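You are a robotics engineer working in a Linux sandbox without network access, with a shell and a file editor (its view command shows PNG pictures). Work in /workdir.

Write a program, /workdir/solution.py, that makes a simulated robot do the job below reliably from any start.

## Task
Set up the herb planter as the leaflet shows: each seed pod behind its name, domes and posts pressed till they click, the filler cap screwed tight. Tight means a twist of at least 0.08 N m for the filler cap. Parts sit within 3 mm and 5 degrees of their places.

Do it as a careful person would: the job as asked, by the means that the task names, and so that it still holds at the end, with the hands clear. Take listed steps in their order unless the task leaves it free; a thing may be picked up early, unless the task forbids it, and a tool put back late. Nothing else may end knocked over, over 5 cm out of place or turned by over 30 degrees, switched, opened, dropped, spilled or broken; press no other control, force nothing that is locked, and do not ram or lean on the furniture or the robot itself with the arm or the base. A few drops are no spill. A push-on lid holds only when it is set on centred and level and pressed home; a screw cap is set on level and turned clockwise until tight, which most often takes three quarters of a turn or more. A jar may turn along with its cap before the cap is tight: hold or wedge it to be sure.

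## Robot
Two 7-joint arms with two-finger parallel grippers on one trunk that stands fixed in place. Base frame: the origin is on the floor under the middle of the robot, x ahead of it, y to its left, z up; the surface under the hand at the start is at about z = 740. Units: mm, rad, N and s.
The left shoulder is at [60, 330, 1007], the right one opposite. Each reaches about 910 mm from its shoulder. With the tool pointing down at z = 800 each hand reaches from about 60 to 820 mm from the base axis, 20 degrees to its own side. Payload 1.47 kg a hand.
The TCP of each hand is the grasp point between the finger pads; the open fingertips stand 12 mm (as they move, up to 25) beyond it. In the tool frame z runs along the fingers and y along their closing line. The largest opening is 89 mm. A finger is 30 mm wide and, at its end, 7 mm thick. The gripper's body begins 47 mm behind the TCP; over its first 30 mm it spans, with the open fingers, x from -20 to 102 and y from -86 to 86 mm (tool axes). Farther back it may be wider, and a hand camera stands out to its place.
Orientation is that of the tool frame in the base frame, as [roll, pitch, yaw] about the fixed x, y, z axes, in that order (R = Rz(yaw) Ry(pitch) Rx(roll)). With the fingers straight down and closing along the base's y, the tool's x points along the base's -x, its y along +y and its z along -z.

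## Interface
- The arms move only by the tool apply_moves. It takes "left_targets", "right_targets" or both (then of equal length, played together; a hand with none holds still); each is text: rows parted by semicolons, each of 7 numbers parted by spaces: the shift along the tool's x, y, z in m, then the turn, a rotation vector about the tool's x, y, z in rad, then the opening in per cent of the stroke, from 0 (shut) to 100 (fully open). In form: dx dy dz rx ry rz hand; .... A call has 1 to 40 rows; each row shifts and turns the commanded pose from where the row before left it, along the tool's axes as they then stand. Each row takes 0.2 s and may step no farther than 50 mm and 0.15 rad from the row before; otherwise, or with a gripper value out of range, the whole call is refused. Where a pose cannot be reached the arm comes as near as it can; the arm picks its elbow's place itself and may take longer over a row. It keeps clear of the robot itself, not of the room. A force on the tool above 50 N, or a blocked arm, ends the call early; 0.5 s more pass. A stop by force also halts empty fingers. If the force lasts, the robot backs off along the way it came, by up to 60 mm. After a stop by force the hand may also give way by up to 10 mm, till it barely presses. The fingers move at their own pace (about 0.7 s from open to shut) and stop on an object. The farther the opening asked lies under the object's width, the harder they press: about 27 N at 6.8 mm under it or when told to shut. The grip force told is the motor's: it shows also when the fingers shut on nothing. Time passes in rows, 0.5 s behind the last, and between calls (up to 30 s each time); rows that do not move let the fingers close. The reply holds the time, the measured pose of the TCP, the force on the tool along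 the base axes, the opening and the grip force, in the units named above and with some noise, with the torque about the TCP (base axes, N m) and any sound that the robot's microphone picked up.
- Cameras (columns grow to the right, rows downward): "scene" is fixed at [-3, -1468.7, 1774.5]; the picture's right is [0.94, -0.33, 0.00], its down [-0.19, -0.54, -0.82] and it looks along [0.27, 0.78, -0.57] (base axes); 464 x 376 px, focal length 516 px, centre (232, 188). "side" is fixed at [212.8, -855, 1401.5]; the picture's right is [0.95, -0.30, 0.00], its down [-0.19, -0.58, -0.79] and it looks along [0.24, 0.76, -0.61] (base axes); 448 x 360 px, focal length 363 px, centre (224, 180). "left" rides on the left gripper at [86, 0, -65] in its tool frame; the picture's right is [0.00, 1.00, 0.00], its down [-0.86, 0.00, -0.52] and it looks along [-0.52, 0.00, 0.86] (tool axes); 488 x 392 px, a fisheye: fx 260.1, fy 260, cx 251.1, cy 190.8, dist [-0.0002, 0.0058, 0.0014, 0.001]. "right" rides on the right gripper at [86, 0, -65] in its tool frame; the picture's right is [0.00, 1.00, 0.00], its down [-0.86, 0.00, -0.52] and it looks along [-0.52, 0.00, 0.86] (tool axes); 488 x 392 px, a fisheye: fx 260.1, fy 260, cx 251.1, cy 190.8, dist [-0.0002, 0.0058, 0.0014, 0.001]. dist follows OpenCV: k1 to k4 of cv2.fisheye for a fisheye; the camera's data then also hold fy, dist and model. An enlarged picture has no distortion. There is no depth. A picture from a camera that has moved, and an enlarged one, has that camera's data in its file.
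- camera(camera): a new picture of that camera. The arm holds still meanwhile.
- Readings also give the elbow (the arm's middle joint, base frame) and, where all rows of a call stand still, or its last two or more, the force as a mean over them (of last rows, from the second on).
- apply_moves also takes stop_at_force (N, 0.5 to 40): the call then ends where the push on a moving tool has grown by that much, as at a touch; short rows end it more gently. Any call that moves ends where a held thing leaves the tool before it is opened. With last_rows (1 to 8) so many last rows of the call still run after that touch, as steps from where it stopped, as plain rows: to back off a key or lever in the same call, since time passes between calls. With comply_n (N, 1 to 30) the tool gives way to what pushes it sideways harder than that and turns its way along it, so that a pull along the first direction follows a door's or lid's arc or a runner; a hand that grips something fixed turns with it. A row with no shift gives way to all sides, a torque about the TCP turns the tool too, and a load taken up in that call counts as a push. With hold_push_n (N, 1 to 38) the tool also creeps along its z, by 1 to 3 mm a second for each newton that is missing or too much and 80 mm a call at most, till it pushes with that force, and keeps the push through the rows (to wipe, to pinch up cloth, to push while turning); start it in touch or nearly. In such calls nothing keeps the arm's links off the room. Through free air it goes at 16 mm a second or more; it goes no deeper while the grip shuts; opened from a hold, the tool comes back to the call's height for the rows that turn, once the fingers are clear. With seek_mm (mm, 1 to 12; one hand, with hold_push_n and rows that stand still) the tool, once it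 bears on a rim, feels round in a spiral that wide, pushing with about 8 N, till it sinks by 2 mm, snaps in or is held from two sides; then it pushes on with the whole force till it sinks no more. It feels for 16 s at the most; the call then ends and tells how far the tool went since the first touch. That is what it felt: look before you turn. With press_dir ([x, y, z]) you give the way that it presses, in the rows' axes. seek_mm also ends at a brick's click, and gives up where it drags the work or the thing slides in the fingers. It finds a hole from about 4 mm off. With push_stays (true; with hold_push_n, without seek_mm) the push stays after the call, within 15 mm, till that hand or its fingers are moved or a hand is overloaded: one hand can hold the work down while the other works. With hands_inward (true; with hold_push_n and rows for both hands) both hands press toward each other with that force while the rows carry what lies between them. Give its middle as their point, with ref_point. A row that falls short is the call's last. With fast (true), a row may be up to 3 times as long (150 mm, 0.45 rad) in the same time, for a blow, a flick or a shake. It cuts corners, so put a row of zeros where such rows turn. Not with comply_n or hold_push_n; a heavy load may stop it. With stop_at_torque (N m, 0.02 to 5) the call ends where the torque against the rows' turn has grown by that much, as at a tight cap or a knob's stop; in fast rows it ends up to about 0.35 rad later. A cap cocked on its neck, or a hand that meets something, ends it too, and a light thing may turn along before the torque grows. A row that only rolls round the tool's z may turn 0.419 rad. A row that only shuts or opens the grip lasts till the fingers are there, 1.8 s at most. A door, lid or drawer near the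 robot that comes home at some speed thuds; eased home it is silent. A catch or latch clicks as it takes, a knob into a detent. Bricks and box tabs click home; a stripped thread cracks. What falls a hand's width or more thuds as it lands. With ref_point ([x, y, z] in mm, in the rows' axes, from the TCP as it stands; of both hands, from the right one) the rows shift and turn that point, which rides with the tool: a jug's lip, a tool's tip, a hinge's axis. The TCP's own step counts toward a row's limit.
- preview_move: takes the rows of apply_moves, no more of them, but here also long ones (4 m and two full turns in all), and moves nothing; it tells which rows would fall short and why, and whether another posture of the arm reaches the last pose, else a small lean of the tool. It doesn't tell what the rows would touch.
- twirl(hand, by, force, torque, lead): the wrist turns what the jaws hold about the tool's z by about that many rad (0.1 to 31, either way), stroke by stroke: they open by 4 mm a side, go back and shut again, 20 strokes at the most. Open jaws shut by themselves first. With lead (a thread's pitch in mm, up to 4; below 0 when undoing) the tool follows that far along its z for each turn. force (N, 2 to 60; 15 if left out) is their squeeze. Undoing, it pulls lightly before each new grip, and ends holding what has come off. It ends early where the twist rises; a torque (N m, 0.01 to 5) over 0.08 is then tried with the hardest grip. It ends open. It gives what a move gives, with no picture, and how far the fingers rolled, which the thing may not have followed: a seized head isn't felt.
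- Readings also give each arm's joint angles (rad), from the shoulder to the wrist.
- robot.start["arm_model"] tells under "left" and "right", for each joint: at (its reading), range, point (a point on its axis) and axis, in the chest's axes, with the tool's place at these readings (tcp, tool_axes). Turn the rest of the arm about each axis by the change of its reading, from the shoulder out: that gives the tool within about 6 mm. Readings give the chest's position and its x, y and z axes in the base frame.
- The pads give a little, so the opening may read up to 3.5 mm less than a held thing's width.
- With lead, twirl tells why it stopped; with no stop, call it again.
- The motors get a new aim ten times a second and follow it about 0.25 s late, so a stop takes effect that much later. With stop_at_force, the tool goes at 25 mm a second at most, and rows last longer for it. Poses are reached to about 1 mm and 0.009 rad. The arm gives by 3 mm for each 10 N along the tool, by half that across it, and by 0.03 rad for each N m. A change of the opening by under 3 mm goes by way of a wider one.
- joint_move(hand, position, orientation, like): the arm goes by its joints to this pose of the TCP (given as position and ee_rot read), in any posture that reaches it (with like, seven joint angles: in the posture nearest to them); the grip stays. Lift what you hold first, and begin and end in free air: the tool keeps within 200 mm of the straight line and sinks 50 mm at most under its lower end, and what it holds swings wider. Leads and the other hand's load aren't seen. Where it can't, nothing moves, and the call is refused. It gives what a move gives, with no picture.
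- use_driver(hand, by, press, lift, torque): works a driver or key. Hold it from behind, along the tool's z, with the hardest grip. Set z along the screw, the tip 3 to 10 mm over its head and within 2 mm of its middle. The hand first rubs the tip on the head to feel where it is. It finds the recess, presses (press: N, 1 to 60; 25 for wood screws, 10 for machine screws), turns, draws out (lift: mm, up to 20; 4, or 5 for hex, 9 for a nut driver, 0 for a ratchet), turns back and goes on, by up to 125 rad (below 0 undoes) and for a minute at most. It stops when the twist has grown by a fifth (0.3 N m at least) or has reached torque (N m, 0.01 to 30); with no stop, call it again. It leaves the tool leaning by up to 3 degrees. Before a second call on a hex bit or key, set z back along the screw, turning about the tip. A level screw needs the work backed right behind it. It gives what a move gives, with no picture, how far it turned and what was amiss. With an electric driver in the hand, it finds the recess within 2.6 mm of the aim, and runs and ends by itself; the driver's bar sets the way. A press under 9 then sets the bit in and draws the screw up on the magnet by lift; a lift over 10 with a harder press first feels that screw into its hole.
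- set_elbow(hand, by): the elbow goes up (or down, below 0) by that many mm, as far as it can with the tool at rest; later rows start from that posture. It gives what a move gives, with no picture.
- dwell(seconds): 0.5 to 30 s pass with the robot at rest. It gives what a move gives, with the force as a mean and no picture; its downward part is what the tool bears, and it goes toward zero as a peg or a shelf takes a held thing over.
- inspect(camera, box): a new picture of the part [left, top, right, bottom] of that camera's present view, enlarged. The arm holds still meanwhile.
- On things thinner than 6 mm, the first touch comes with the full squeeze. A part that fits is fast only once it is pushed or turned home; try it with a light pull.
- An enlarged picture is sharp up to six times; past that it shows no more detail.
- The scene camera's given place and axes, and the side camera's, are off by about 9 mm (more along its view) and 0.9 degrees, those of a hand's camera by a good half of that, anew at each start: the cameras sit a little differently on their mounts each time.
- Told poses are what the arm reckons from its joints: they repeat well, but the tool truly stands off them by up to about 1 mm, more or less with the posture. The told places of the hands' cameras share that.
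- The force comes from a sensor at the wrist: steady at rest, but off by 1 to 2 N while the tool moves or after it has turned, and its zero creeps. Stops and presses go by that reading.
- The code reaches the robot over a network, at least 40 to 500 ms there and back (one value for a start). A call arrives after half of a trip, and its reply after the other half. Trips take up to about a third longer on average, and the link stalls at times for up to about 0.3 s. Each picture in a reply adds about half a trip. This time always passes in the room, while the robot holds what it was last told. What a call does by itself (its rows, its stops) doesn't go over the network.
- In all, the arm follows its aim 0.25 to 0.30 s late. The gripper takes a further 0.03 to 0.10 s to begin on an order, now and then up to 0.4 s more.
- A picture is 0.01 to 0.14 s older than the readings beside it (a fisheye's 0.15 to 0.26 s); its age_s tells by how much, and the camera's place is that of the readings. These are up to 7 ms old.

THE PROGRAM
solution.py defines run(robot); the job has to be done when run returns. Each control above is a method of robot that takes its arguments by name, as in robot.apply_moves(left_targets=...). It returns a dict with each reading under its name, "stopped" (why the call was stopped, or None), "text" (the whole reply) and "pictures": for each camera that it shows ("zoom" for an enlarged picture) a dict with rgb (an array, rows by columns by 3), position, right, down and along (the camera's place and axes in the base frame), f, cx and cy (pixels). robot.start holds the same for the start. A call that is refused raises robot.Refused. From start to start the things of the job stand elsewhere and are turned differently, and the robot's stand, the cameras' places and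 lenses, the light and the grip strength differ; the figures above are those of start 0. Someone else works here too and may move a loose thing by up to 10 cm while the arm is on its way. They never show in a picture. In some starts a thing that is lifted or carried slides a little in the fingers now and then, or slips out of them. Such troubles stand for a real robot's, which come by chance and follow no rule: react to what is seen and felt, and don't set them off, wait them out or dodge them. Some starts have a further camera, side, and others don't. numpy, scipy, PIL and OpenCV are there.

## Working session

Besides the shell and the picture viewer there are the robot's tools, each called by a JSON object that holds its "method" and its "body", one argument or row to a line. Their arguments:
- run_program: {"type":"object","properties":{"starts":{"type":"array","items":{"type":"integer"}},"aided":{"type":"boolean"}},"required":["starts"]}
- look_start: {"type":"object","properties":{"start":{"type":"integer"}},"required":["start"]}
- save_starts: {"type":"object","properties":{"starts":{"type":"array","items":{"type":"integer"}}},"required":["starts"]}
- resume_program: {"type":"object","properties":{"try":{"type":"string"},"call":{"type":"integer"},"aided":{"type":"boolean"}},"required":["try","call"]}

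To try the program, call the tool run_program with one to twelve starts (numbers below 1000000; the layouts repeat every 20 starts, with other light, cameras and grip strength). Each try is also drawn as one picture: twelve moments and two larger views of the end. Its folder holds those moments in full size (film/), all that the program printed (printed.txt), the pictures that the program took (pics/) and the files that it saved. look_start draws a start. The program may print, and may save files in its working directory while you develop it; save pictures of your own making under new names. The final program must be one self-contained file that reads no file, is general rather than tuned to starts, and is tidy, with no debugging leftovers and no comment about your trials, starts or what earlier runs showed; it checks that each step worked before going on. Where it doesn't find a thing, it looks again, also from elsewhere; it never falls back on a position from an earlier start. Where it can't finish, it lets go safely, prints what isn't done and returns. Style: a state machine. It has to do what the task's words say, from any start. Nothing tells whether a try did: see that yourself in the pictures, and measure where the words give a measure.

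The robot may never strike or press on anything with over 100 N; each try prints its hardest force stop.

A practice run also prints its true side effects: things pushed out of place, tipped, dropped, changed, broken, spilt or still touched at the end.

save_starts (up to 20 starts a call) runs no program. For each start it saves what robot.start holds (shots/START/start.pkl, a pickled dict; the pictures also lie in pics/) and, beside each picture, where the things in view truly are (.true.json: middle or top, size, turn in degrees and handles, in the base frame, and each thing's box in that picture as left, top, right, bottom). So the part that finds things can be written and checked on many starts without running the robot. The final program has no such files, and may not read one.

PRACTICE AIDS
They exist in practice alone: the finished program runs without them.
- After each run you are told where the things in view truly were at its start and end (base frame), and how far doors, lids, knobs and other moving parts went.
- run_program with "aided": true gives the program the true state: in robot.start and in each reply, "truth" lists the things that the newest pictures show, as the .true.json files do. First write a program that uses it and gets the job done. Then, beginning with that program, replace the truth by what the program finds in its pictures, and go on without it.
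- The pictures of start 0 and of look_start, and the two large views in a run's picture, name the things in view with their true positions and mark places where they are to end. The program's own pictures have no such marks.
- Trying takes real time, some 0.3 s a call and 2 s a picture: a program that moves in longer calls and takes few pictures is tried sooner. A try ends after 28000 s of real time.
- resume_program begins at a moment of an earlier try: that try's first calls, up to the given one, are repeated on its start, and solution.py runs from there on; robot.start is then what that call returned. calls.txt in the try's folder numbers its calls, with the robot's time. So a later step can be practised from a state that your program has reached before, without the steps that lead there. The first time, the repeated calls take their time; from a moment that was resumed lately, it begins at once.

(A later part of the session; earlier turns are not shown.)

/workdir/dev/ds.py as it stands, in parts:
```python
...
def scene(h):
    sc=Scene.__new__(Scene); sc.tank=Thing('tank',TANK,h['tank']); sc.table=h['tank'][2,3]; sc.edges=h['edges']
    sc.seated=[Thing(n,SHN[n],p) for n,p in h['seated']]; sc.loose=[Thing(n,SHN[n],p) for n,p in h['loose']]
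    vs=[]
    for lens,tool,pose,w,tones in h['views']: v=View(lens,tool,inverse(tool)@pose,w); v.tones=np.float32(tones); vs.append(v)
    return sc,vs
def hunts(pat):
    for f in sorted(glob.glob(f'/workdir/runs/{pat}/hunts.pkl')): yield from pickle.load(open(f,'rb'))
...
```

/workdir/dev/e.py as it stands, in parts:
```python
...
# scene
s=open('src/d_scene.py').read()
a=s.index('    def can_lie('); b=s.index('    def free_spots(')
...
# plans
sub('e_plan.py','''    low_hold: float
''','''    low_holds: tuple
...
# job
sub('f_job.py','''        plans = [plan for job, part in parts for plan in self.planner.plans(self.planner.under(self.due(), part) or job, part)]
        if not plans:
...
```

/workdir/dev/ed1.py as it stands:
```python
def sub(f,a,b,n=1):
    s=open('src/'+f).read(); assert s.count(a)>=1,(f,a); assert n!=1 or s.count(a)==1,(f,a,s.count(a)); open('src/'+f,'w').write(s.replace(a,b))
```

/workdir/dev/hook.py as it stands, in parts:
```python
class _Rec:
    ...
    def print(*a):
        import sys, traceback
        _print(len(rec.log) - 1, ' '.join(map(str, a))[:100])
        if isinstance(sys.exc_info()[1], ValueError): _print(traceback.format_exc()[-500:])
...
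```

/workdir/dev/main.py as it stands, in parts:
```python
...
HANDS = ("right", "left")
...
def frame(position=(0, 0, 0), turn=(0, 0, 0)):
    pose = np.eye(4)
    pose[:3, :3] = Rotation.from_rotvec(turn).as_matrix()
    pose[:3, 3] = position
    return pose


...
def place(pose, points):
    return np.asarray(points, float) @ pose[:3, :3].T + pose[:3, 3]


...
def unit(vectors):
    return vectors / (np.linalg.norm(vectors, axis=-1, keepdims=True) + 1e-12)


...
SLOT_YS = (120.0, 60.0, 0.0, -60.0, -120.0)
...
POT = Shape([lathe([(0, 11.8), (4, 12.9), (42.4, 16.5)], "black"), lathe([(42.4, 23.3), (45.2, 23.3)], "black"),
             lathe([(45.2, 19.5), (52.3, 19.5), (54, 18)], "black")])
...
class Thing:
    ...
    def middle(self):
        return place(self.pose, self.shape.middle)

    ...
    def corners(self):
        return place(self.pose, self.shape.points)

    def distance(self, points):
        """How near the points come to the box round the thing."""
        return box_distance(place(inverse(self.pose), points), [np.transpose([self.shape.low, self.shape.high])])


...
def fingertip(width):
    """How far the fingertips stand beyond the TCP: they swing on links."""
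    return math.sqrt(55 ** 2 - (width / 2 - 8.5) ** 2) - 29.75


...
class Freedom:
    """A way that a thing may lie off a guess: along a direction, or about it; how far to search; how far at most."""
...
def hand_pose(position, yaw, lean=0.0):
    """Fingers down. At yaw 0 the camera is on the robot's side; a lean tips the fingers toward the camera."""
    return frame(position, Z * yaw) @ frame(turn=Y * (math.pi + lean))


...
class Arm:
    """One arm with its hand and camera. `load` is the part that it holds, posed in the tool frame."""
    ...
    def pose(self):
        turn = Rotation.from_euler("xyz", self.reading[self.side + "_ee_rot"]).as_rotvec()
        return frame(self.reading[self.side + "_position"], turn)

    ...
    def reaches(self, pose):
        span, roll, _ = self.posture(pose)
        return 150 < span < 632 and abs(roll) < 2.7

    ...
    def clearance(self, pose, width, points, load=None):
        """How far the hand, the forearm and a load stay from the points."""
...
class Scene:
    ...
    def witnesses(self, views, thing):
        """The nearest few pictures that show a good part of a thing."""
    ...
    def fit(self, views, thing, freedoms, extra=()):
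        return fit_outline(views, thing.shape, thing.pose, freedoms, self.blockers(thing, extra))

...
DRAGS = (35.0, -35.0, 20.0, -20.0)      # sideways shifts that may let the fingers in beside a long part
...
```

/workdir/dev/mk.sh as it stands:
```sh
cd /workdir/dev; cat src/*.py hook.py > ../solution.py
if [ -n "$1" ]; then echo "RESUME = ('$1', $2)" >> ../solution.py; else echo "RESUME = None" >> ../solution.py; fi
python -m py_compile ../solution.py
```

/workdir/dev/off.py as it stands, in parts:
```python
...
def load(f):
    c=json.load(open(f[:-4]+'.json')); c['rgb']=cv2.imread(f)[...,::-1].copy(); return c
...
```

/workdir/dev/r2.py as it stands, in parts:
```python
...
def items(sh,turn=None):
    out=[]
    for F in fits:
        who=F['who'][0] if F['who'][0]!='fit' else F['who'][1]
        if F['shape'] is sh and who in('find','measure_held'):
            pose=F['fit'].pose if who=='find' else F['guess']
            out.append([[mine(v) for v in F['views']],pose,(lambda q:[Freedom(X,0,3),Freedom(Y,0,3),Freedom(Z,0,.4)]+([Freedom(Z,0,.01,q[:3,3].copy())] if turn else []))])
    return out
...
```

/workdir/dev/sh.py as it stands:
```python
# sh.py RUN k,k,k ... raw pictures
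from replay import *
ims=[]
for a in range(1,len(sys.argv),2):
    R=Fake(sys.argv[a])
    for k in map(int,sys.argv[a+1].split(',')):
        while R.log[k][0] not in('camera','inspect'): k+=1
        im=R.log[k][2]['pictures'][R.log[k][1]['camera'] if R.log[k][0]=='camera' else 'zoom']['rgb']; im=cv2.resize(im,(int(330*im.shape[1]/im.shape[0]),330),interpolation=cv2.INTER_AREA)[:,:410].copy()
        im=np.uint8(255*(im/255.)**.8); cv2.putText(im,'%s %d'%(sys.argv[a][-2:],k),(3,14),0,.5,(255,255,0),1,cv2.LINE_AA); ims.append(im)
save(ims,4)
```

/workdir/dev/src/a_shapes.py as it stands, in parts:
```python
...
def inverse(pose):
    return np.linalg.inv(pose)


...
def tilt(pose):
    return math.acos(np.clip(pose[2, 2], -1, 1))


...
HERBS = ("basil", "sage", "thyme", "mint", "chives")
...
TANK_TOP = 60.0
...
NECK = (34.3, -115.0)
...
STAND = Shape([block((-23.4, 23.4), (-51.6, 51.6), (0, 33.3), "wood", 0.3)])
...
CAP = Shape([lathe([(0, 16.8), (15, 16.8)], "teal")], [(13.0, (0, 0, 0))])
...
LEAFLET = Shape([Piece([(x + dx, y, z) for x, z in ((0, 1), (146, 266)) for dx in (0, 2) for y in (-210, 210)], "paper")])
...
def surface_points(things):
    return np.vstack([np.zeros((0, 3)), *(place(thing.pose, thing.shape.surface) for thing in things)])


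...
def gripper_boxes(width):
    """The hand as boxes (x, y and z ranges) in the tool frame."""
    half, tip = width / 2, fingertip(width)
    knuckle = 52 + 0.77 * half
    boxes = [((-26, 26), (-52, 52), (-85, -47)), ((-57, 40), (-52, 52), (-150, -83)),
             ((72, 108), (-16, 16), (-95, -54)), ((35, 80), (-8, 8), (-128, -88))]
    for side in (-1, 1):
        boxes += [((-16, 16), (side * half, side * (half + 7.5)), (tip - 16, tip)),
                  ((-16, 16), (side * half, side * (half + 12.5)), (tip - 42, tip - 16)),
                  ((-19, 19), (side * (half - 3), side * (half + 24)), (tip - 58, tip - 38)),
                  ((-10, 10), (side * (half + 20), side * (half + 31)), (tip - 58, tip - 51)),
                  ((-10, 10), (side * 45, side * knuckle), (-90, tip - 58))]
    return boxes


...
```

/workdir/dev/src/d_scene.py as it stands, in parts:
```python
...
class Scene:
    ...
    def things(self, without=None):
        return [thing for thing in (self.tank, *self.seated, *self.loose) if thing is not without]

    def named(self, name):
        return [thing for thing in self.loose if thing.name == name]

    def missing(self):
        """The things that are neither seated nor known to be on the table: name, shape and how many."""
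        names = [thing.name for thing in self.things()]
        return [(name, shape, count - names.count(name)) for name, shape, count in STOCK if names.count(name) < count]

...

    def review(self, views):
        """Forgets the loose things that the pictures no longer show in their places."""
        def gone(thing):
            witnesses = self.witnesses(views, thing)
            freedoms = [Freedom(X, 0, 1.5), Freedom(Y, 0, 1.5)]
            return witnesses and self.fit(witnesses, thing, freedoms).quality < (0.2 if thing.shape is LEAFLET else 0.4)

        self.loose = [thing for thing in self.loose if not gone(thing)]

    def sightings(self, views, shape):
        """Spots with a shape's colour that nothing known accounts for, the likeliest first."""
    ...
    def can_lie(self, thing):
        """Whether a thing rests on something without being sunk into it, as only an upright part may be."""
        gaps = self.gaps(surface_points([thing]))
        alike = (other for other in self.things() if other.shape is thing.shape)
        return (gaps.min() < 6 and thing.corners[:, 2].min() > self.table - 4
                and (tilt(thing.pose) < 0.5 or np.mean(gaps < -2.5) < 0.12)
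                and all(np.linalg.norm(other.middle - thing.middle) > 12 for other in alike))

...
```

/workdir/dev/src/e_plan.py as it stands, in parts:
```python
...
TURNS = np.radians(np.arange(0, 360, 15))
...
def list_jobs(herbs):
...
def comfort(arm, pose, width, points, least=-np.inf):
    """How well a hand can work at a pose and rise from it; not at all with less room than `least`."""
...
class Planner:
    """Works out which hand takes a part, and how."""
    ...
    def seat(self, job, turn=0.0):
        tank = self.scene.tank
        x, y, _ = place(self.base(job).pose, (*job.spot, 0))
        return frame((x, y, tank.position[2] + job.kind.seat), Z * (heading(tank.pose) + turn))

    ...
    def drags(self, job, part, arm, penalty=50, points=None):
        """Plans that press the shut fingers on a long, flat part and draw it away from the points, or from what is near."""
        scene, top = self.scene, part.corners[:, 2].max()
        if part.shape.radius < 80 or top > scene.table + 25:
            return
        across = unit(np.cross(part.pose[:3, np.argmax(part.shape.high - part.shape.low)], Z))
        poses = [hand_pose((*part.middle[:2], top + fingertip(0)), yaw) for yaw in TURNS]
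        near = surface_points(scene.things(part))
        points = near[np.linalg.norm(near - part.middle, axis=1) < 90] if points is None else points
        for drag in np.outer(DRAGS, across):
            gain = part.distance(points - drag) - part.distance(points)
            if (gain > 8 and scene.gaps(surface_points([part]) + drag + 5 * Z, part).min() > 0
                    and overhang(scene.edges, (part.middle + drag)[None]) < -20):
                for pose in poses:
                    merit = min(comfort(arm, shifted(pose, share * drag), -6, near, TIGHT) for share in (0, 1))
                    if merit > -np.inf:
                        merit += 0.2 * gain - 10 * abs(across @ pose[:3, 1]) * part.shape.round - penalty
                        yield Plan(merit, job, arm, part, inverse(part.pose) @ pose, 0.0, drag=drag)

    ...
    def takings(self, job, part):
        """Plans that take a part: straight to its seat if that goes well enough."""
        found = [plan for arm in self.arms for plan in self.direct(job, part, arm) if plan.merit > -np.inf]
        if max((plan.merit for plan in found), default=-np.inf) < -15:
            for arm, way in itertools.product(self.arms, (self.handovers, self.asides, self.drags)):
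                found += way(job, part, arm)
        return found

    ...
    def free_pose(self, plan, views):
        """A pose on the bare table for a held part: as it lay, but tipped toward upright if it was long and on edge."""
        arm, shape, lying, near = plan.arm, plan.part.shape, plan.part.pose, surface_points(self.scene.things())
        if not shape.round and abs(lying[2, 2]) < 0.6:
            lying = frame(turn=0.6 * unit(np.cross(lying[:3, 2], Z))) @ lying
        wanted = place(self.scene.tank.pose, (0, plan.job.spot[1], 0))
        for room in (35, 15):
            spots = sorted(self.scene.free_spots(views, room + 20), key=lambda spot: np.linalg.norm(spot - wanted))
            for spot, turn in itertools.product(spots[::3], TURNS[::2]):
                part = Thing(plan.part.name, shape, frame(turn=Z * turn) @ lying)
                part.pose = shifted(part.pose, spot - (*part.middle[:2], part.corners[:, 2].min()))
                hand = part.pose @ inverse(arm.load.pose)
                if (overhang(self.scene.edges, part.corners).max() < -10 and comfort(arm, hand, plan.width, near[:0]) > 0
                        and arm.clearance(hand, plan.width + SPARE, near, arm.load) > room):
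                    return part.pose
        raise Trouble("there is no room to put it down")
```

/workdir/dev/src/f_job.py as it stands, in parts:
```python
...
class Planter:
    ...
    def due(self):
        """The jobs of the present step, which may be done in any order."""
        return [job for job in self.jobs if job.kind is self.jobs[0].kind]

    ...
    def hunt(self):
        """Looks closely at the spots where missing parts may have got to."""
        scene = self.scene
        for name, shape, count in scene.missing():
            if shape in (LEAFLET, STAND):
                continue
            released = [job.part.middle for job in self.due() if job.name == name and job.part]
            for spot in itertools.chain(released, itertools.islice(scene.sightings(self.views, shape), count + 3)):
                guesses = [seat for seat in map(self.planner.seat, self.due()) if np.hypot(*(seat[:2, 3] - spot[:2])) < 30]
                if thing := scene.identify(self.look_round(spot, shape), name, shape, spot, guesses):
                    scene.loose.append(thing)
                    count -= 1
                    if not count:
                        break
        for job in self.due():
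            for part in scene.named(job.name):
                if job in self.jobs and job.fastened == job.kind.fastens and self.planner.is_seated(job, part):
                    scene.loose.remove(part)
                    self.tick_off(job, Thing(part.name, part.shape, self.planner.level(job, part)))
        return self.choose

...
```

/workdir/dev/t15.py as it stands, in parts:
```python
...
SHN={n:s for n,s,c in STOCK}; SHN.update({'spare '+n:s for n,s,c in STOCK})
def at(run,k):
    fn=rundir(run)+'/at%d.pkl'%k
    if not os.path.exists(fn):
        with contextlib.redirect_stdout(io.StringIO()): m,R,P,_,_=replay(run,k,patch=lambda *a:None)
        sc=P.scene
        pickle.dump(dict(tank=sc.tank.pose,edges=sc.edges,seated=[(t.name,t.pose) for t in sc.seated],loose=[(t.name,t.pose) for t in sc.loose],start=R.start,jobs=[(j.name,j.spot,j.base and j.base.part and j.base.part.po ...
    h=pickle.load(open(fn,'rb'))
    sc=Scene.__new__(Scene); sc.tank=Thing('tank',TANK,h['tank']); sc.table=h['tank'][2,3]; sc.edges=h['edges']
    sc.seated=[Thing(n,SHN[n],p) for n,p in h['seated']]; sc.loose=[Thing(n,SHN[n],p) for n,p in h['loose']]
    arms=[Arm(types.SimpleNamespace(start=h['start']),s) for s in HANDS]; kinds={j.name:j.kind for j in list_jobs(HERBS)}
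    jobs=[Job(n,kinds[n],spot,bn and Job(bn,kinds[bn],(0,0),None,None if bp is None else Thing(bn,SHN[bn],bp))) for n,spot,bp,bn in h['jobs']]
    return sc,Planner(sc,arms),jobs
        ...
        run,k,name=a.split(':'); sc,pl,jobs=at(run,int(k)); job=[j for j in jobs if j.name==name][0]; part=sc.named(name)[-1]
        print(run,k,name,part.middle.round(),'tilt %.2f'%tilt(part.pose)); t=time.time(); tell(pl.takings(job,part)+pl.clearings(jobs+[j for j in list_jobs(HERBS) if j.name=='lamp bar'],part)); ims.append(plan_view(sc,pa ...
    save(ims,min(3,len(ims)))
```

View /workdir/runs/026_start77/film.png

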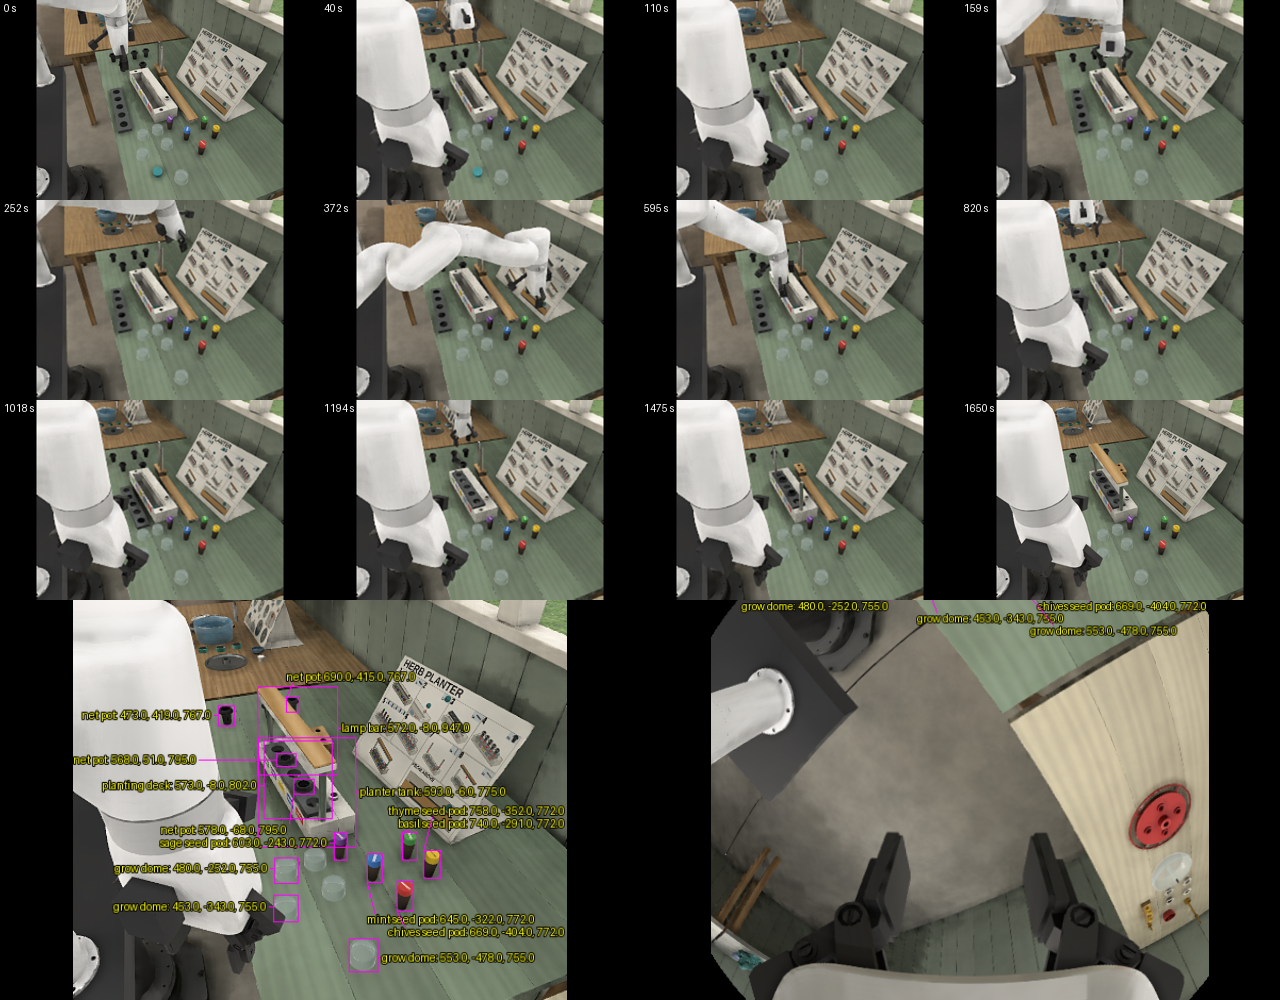

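```bash
cd /workdir/dev && export OMP_NUM_THREADS=1 && (python ds.py 026_start70:460 & python ds.py 026_start77:360; wait); python sh.py 026_start70 290,292,468,474 026_start78 519,524 026_start77 42,44; cat > t20.py <<'EOF'
from ds import *
for h in hunts(sys.argv[1]):
    sc,vs=scene(h); names=[n for n,c in h['miss']]
    deck=[t for t in sc.seated if t.name=='deck']
    if 'net pot' not in names or not deck: continue
    out=[]
    for y in SLOT_YS:
        p=place(deck[0].pose,(0,y,0)); th=Thing('net pot',POT,frame((*p[:2],sc.table+27.6)))
        if any(np.linalg.norm(t.position-th.position)<5 for t in sc.seated): out.append('-'); continue
        f=sc.fit(sc.witnesses(vs,th) or vs,th,[Freedom(X,0,1),Freedom(Y,0,1)]); out.append('%.2f/%d'%(f.quality,f.count))
    print(h['run'],h['k'],out,[np.round(t['centre']).astype(int).tolist() for t in h['truth'] if t['name']=='net pot' and t['centre'][2]>780])
EOF
python t20.py '0*'
```

```text
026_start77 360 6
026_start70 460 4
017_start21 80 ['0.10/201', '0.07/202', '0.00/207', '0.00/204', '0.00/207'] [[492, 131, 837]]
017_start21 145 ['0.01/201', '-', '0.00/207', '0.00/204', '0.00/210'] [[503, 102, 795]]
017_start23 84 ['0.00/200', '0.00/192', '0.00/205', '0.00/203', '0.00/200'] []
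017_start23 141 ['0.00/199', '0.00/192', '-', '0.00/202', '0.00/196'] [[536, -119, 795]]
017_start24 139 ['0.00/203', '0.01/185', '0.01/205', '0.00/205', '0.01/204'] []
019_start40 82 ['0.00/210', '0.23/200', '0.01/210', '0.00/162', '0.00/202'] [[451, 14, 826]]
019_start40 171 ['0.00/210', '0.13/183', '0.00/214', '0.00/192', '0.00/207'] [[448, 15, 826]]
019_start40 251 ['0.00/209', '-', '0.00/210', '0.00/162', '0.01/204'] [[445, 21, 795]]
019_start42 82 ['0.00/202', '0.00/199', '0.00/209', '0.00/192', '0.00/203'] []
019_start44 84 ['0.00/202', '0.00/187', '0.00/207', '0.00/203', '0.01/209'] []
019_start44 158 ['0.20/203', '0.02/190', '0.00/214', '0.00/198', '0.00/202'] [[512, -12, 825]]
019_start44 221 ['0.20/201', '0.02/189', '0.00/207', '0.00/203', '0.00/211'] [[512, -12, 825]]
019_start45 82 ['0.02/200', '0.22/202', '0.03/207', '0.01/179', '0.00/199'] [[544, -17, 825]]
019_start45 204 ['0.01/199', '0.20/174', '0.00/214', '0.02/195', '0.01/204'] [[542, -9, 833]]
019_start45 292 ['0.00/200', '-', '0.00/207', '0.00/187', '0.01/201'] [[536, -5, 795]]
019_start45 350 ['0.00/201', '-', '0.00/212', '0.00/181', '0.00/200'] [[536, -5, 795]]
019_start45 404 ['0.00/206', '-', '0.00/207', '0.00/190', '0.00/199'] [[536, -5, 795]]
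019_start45 457 ['0.00/201', '-', '0.00/213', '0.00/196', '0.02/201'] [[536, -5, 795]]
019_start45 513 ['0.00/200', '-', '0.01/213', '0.00/196', '0.01/204'] [[536, -5, 795]]
019_start45 570 ['0.00/197', '-', '0.00/206', '0.00/191', '0.00/197'] [[536, -5, 795]]
019_start46 83 ['0.00/211', '0.00/201', '0.00/206', '0.00/184', '0.00/201'] []
019_start46 144 ['-', '0.00/201', '0.00/206', '0.00/185', '0.00/202'] [[400, 99, 795]]
019_start47 82 ['0.00/203', '0.03/189', '0.02/206', '0.00/200', '0.00/207'] [[506, 32, 825]]
019_start47 172 ['0.04/202', '0.12/176', '0.05/213', '0.00/182', '0.00/206'] [[495, 26, 825], [507, 78, 838]]
019_start47 238 ['0.02/200', '0.17/184', '0.04/213', '0.00/194', '0.00/206'] [[495, 26, 825], [507, 78, 838]]
025_start60 133 ['0.23/210', '0.03/187', '0.00/207', '0.00/180', '0.00/203'] [[445, 66, 825]]
025_start60 199 ['-', '0.03/185', '0.00/207', '0.00/179', '0.00/204'] [[437, 79, 795], [459, 57, 832]]
025_start60 255 ['-', '0.01/193', '0.00/214', '0.00/207', '0.00/204'] [[437, 79, 795], [459, 57, 832]]
025_start68 111 ['0.00/214', '-', '0.00/213', '0.00/190', '0.01/205'] [[407, 51, 795]]
025_start68 157 ['0.00/209', '-', '0.00/193', '0.00/196', '0.00/208'] [[407, 51, 795]]
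026_start70 306 ['0.57/206', '0.00/192', '0.00/207', '0.00/186', '0.00/206'] [[400, 1, 795]]
026_start70 364 ['0.59/205', '0.00/186', '0.00/211', '0.00/182', '0.00/210'] [[400, 1, 795]]
026_start70 420 ['0.64/208', '0.00/194', '0.00/206', '0.00/190', '0.00/206'] [[400, 1, 795]]
```

View /workdir/dev/v.png

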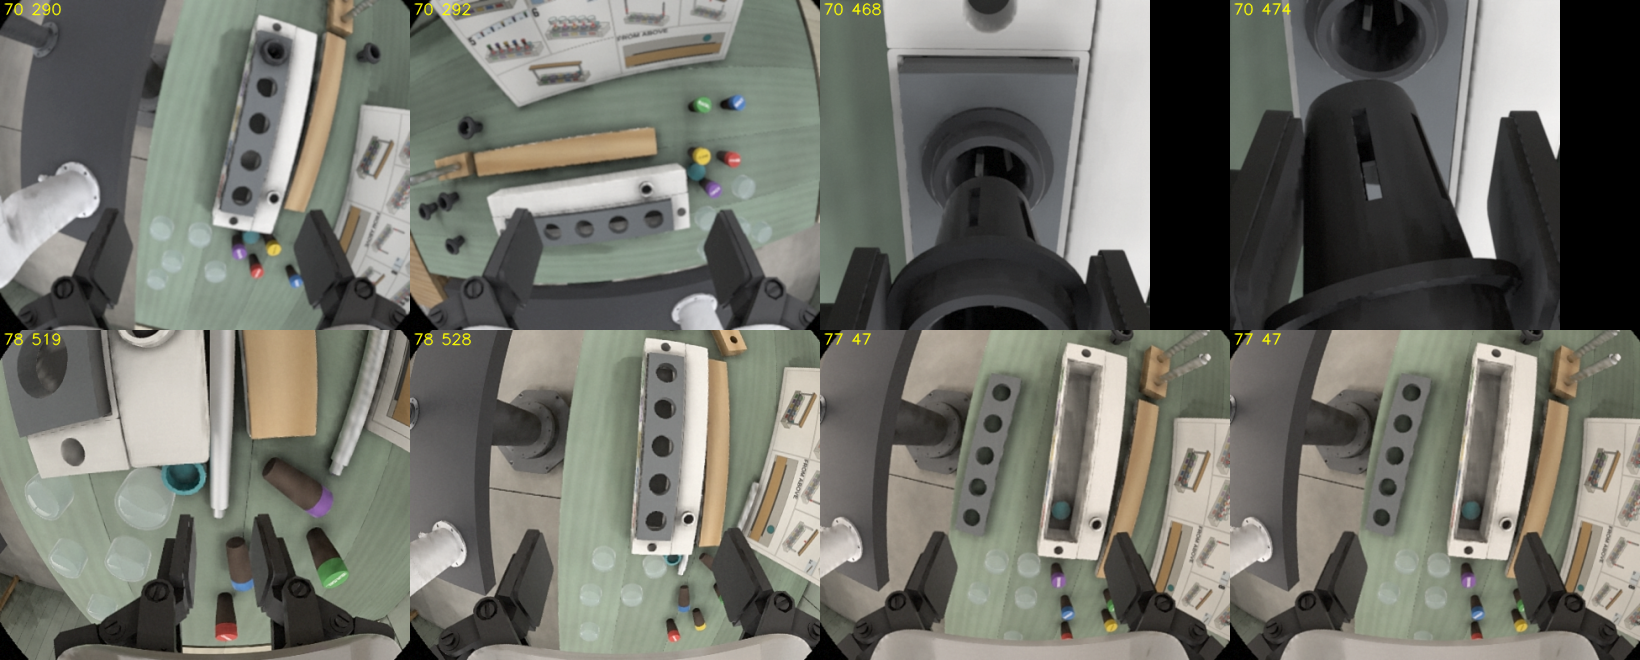

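```bash
cd /workdir/dev && export OMP_NUM_THREADS=1 && python - <<'EOF'
from ed1 import sub
sub('d_scene.py','''    def review(self, views):
        """Forgets the loose things that the pictures no longer show in their places."""
        def gone(thing):
            witnesses = self.witnesses(views, thing)
            freedoms = [Freedom(X, 0, 1.5), Freedom(Y, 0, 1.5)]
            return witnesses and self.fit(witnesses, thing, freedoms).quality < (0.2 if thing.shape is LEAFLET else 0.4)

        self.loose = [thing for thing in self.loose if not gone(thing)]
''','''    def evidence(self, views, thing, unseen):
        """From 0 to 1, how well the pictures show a thing in its place; `unseen` if that place is hidden."""
        witnesses = self.witnesses(views, thing)
        return self.fit(witnesses, thing, [Freedom(X, 0, 1.5), Freedom(Y, 0, 1.5)]).quality if witnesses else unseen

    def review(self, views):
        """Forgets the loose things that the pictures no longer show in their places."""
        self.loose = [thing for thing in self.loose if self.evidence(views, thing, 1) > (0.2 if thing.shape is LEAFLET else 0.4)]
''')
sub('d_scene.py','''        """Whether a thing rests on something without being sunk into it, as only an upright part may be."""
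        gaps = self.gaps(surface_points([thing]))
''','''        """Whether a thing rests on something other than the leaflet, and is not sunk into it as only an upright part may be."""
        gaps = self.gaps(surface_points([thing]), *self.named("leaflet"))
''')
sub('f_job.py','''        """Looks closely at the spots where missing parts may have got to."""
        scene = self.scene
        for name, shape, count in scene.missing():
            if shape in (LEAFLET, STAND):
                continue
            released = [job.part.middle for job in self.due() if job.name == name and job.part]
            for spot in itertools.chain(released, itertools.islice(scene.sightings(self.views, shape), count + 3)):
                guesses = [seat for seat in map(self.planner.seat, self.due()) if np.hypot(*(seat[:2, 3] - spot[:2])) < 30]
''','''        """Looks closely at the spots where missing parts may have got to, seats that seem filled first."""
        scene = self.scene
        for name, shape, count in scene.missing():
            if shape in (LEAFLET, STAND):
                continue
            seats = {job: Thing(name, shape, self.planner.seat(job)) for job in self.due()}
            filled = [seat.middle for job, seat in seats.items()
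                      if job.name == name and job.part or scene.evidence(self.views, seat, 0) > 0.3]
            for spot in itertools.chain(filled, itertools.islice(scene.sightings(self.views, shape), count + 3)):
                guesses = [seat.pose for seat in seats.values() if np.hypot(*(seat.position - spot)[:2]) < 30]
''')
sub('e_plan.py','''        """A pose on the bare table for a held part: as it lay, but tipped toward upright if it was long and on edge."""
        arm, shape, lying, near = plan.arm, plan.part.shape, plan.part.pose, surface_points(self.scene.things())
''','''        """A pose on the bare table for a held part: as it lay, but tipped toward upright if it was long and on edge.

        The upright cap goes on the ledge behind the trough instead, where both hands reach it.
        """
        arm, shape, lying, near = plan.arm, plan.part.shape, plan.part.pose, surface_points(self.scene.things())
        if shape is CAP and tilt(lying) < 0.1:
            poses = (self.scene.tank.pose @ frame((NECK[0], 0, TANK_TOP), Z * turn) for turn in TURNS)
            return max(poses, key=lambda pose: comfort(arm, pose @ inverse(arm.load.pose), plan.width, near))
''')
sub('a_shapes.py','(side * (half + 20), side * (half + 31)), (tip - 58, tip - 51))','(side * (half + 20), side * (1.2 * half + 24)), (tip - 58, tip - 51))')
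sub('e_plan.py','''        """Plans that press the shut fingers on a long, flat part and draw it away from the points, or from what is near."""
''','''        """Plans that press the shut fingers on a long, flat part and draw it away from the points, or from tall things."""
''')
sub('e_plan.py','''        points = near[np.linalg.norm(near - part.middle, axis=1) < 90] if points is None else points
''','''        if points is None:
            points = near[(np.linalg.norm(near - part.middle, axis=1) < 100) & (near[:, 2] > top + 10)]
''')
s=open('t15.py').read(); s=s.replace("jobs+[j for j in list_jobs(HERBS) if j.name=='lamp bar']","list_jobs(HERBS)")
s=s.replace("sc.loose=[Thing(n,SHN[n],p) for n,p in h['loose']]","sc.loose=[Thing(n.replace('spare ',''),SHN[n],p) for n,p in h['loose']]"); open('t15.py','w').write(s)
EOF
python t15.py "026_start70:68:filler cap" "026_start78:70:filler cap" "026_start77:603:lamp bar" "026_start76:316:post" "025_start60:645:lamp bar" 025_start66:55:deck 025_start67:116:post; python t11.py 026_start77 cap | sed 's/array//g'; cat t10.py | head -20; ls scenes.pkl
```

```text
026_start70 68 filler cap [ 454. -338.  748.] tilt 0.00
    r sage pod (427, -354, 772) aside -50 
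    r thyme pod (490, -336, 772) aside -60 
    r chives pod (475, -396, 772) aside -81 
    l sage pod (427, -354, 772) aside -56 
    l thyme pod (490, -336, 772) aside -66 
026_start78 70 filler cap [ 611. -258.  749.] tilt 3.14
    r sage pod (636, -266, 772) aside -48 
    r dome (577, -276, 756) aside -57 
    l sage pod (636, -266, 772) aside -58 
026_start77 603 lamp bar [712. -59. 750.] tilt 0.00
    r lamp bar (712, -59, 750) direct -14 
    r basil pod (740, -291, 772) aside -88 
026_start76 316 post [557.  17. 748.] tilt 1.57
    r post (557, 17, 748) drag -31 [35.  0. -0.]
    l post (557, 17, 748) drag -31 [35.  0. -0.]
025_start60 645 lamp bar [586. -47. 750.] tilt 0.00
    r lamp bar (586, -47, 750) aside -92 
    r lamp bar (586, -47, 750) drag -31 [35.  6. -0.]
    l lamp bar (586, -47, 750) aside -92 
    l lamp bar (586, -47, 750) drag -33 [35.  6. -0.]
    r sage pod (560, -278, 772) aside -89 
    l sage pod (560, -278, 772) aside -104 
025_start66 55 deck [325. -47. 748.] tilt 0.00
    r deck (325, -47, 748) aside -79 
    r deck (325, -47, 748) drag -35 [-20.   1.   0.]
    l deck (325, -47, 748) aside -79 
    l deck (325, -47, 748) drag -35 [-20.   1.   0.]
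    r dome (315, -264, 756) aside -92 
    l dome (315, -264, 756) aside -92 
025_start67 116 post [726. 140. 750.] tilt 1.57
    l net pot (777, 235, 768) aside -71 
77 357 filler cap old (([ 881., -236.,  787.]), 1.04) new None 2s
from ds import *
import time
seen=set()
for h in hunts(sys.argv[1]):
    sc,vs=scene(h)
    known=[place(p,SHN[n].middle) for n,p in h['seated']+h['loose']]
    lost=[(t['name'][:12],np.int32(t['centre']).tolist()) for t in h['truth'] if 'tank' not in t['name'] and min(np.linalg.norm(k-t['centre']) for k in known)>12]
    for n,c in h['miss']:
        if n in('leaflet','stand') or (len(sys.argv)>2 and sys.argv[2] not in n): continue
        if (h['run'],n,str(lost)) in seen and n!='post': continue
        seen.add((h['run'],n,str(lost)))
        sp=list(itertools.islice(sc.sightings(vs,SHN[n]),4))
        print(h['run'][-2:],h['k'],n,c,[l[1] for l in lost],'|',*[tuple(s.astype(int).tolist()) for s in sp])
scenes.pkl
```

```bash
cd /workdir/dev && export OMP_NUM_THREADS=1 && cat > t16.py <<'EOF'
from t15 import *
sc,pl,jobs=at('025_start67',116); part=sc.named('post')[-1]; top=part.corners[:,2].max(); arm=pl.arms[1]
near=surface_points(sc.things(part)); points=near[(np.linalg.norm(near - part.middle, axis=1) < 100) & (near[:, 2] > top + 10)]
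across = unit(np.cross(part.pose[:3, 2], Z))
for drag in np.outer(DRAGS,across):
    print(drag,part.distance(points),part.distance(points-drag),sc.gaps(surface_points([part]) + drag + 5 * Z, part).min())
poses = [hand_pose((*part.middle[:2], top + fingertip(0)), yaw) for yaw in TURNS]
print([(int(arm.reaches(p)),round(arm.clearance(p,0,near),1),round(arm.clearance(p,8,near),1)) for p in poses])
EOF
python t16.py
```

```text
[-34.85   3.23   0.  ] 22.708999633789062 10.57735824584961 1.1664652036864496
[34.85 -3.23 -0.  ] 22.708999633789062 10.62759780883789 -2.3877233485742106
[-19.91   1.85   0.  ] 22.708999633789062 18.8102970123291 5.473027486617639
[19.91 -1.85 -0.  ] 22.708999633789062 10.795045852661133 -0.5916892064789734
[(0, 3.1, 3.1), (1, 1.8, 1.8), (1, 2.4, 0.2), (1, 1.7, 0.1), (1, 0.3, -1.5), (1, -1.3, -1.8), (1, -1.3, -1.8), (1, -0.7, -1.8), (1, -5.2, -5.2), (1, -15.1, -15.1), (1, -11.2, -11.2), (1, -8.3, -8.3), (1, -7.0, -7.0), (1, -11.2, -11.2), (1, -15.3, -15.3), (1, -0.0, -0.0), (1, 0.3, -1.5), (1, -1.3, -1.8), (1, -1.3, -1.8), (1, -0.7, -1.8), (1, 1.6, 1.4), (1, 1.8, 0.2), (0, 1.8, 1.0), (0, 2.2, 2.1)]
```

```bash
cd /workdir/dev && export OMP_NUM_THREADS=1 && python - <<'EOF'
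from ed1 import sub
sub('e_plan.py','''        if points is None:
            points = near[(np.linalg.norm(near - part.middle, axis=1) < 100) & (near[:, 2] > top + 10)]
''','''        offsets = (near[near[:, 2] > top + 10] if points is None else points) - part.middle
''')
sub('e_plan.py','''            gain = part.distance(points - drag) - part.distance(points)
            if (gain > 8 and''','''            gain = np.linalg.norm(offsets - drag, axis=1).min() - np.linalg.norm(offsets, axis=1).min()
            if (gain > 6 and''')
EOF
python t15.py "026_start77:603:lamp bar" "026_start76:316:post" "025_start60:645:lamp bar" 025_start66:55:deck 025_start67:116:post "025_start69:246:sage pod" | grep -v "aside"; cat > t21.py <<'EOF'
# best plan for each untouched part in the saved scenes
from ds import *
import types
S=pickle.load(open('scenes.pkl','rb'))
for h in S[int(sys.argv[1])::2]:
    sc,_=scene(h); arms=[Arm(types.SimpleNamespace(start=h['start']),s) for s in HANDS]; pl=Planner(sc,arms); jobs=list_jobs(HERBS); out=[]
    for job in jobs:
        job.part=Thing(job.name,SHN[job.name],pl.seat(job)); parts=sc.named(job.name)
        if not parts: continue
        if job.name in('deck','lamp bar','filler cap'):
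            b=max(pl.takings(job,parts[0]),key=lambda p:p.merit,default=None); out.append((job.name[-4:],b and round(b.merit),b and 'aside'*b.aside+'drag'*(b.drag is not None)))
        sc.loose.remove(parts[0]); sc.seated.append(job.part)
    print(h['run'][-2:],out)
EOF
python t21.py 0 > /tmp/a.txt & python t21.py 1 > /tmp/b.txt; wait; cat /tmp/a.txt /tmp/b.txt
```

```text
026_start77 603 lamp bar [712. -59. 750.] tilt 0.00
    r lamp bar (712, -59, 750) direct -14 
026_start76 316 post [557.  17. 748.] tilt 1.57
    r post (557, 17, 748) drag -32 [35.  0. -0.]
    l post (557, 17, 748) drag -32 [35.  0. -0.]
025_start60 645 lamp bar [586. -47. 750.] tilt 0.00
    r lamp bar (586, -47, 750) drag -31 [35.  6. -0.]
    l lamp bar (586, -47, 750) drag -33 [35.  6. -0.]
025_start66 55 deck [325. -47. 748.] tilt 0.00
    r deck (325, -47, 748) drag -34 [-20.   1.   0.]
    l deck (325, -47, 748) drag -34 [-20.   1.   0.]
025_start67 116 post [726. 140. 750.] tilt 1.57
    l post (726, 140, 750) drag -74 [-35.   3.   0.]
025_start69 246 sage pod [ 503. -126.  753.] tilt 1.50
    r lamp bar (546, -79, 750) drag -55 [35. -1.  0.]
    l lamp bar (546, -79, 750) drag -54 [35. -1.  0.]
28 [(' cap', 24, ''), ('deck', 27, ''), (' bar', 19, '')]
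30 [(' cap', 24, ''), ('deck', 11, ''), (' bar', -31, 'drag')]
32 [(' cap', 23, ''), ('deck', 25, ''), (' bar', 26, '')]
34 [(' cap', 24, ''), ('deck', 9, ''), (' bar', 8, '')]
36 [(' cap', 24, ''), ('deck', 25, ''), (' bar', 19, '')]
38 [(' cap', 21, ''), ('deck', 10, ''), (' bar', 15, '')]
29 [(' cap', 24, ''), ('deck', 27, ''), (' bar', -11, '')]
31 [(' cap', 24, ''), ('deck', 25, ''), (' bar', 22, '')]
33 [(' cap', 24, ''), ('deck', 21, ''), (' bar', 20, '')]
35 [(' cap', 24, ''), ('deck', 27, ''), (' bar', 19, '')]
37 [(' cap', 24, ''), ('deck', 26, ''), (' bar', -14, '')]
39 [(' cap', 24, ''), ('deck', 27, ''), (' bar', 26, '')]
```

```bash
cd /workdir/dev && sh mk.sh
```

```text
(no output)
```

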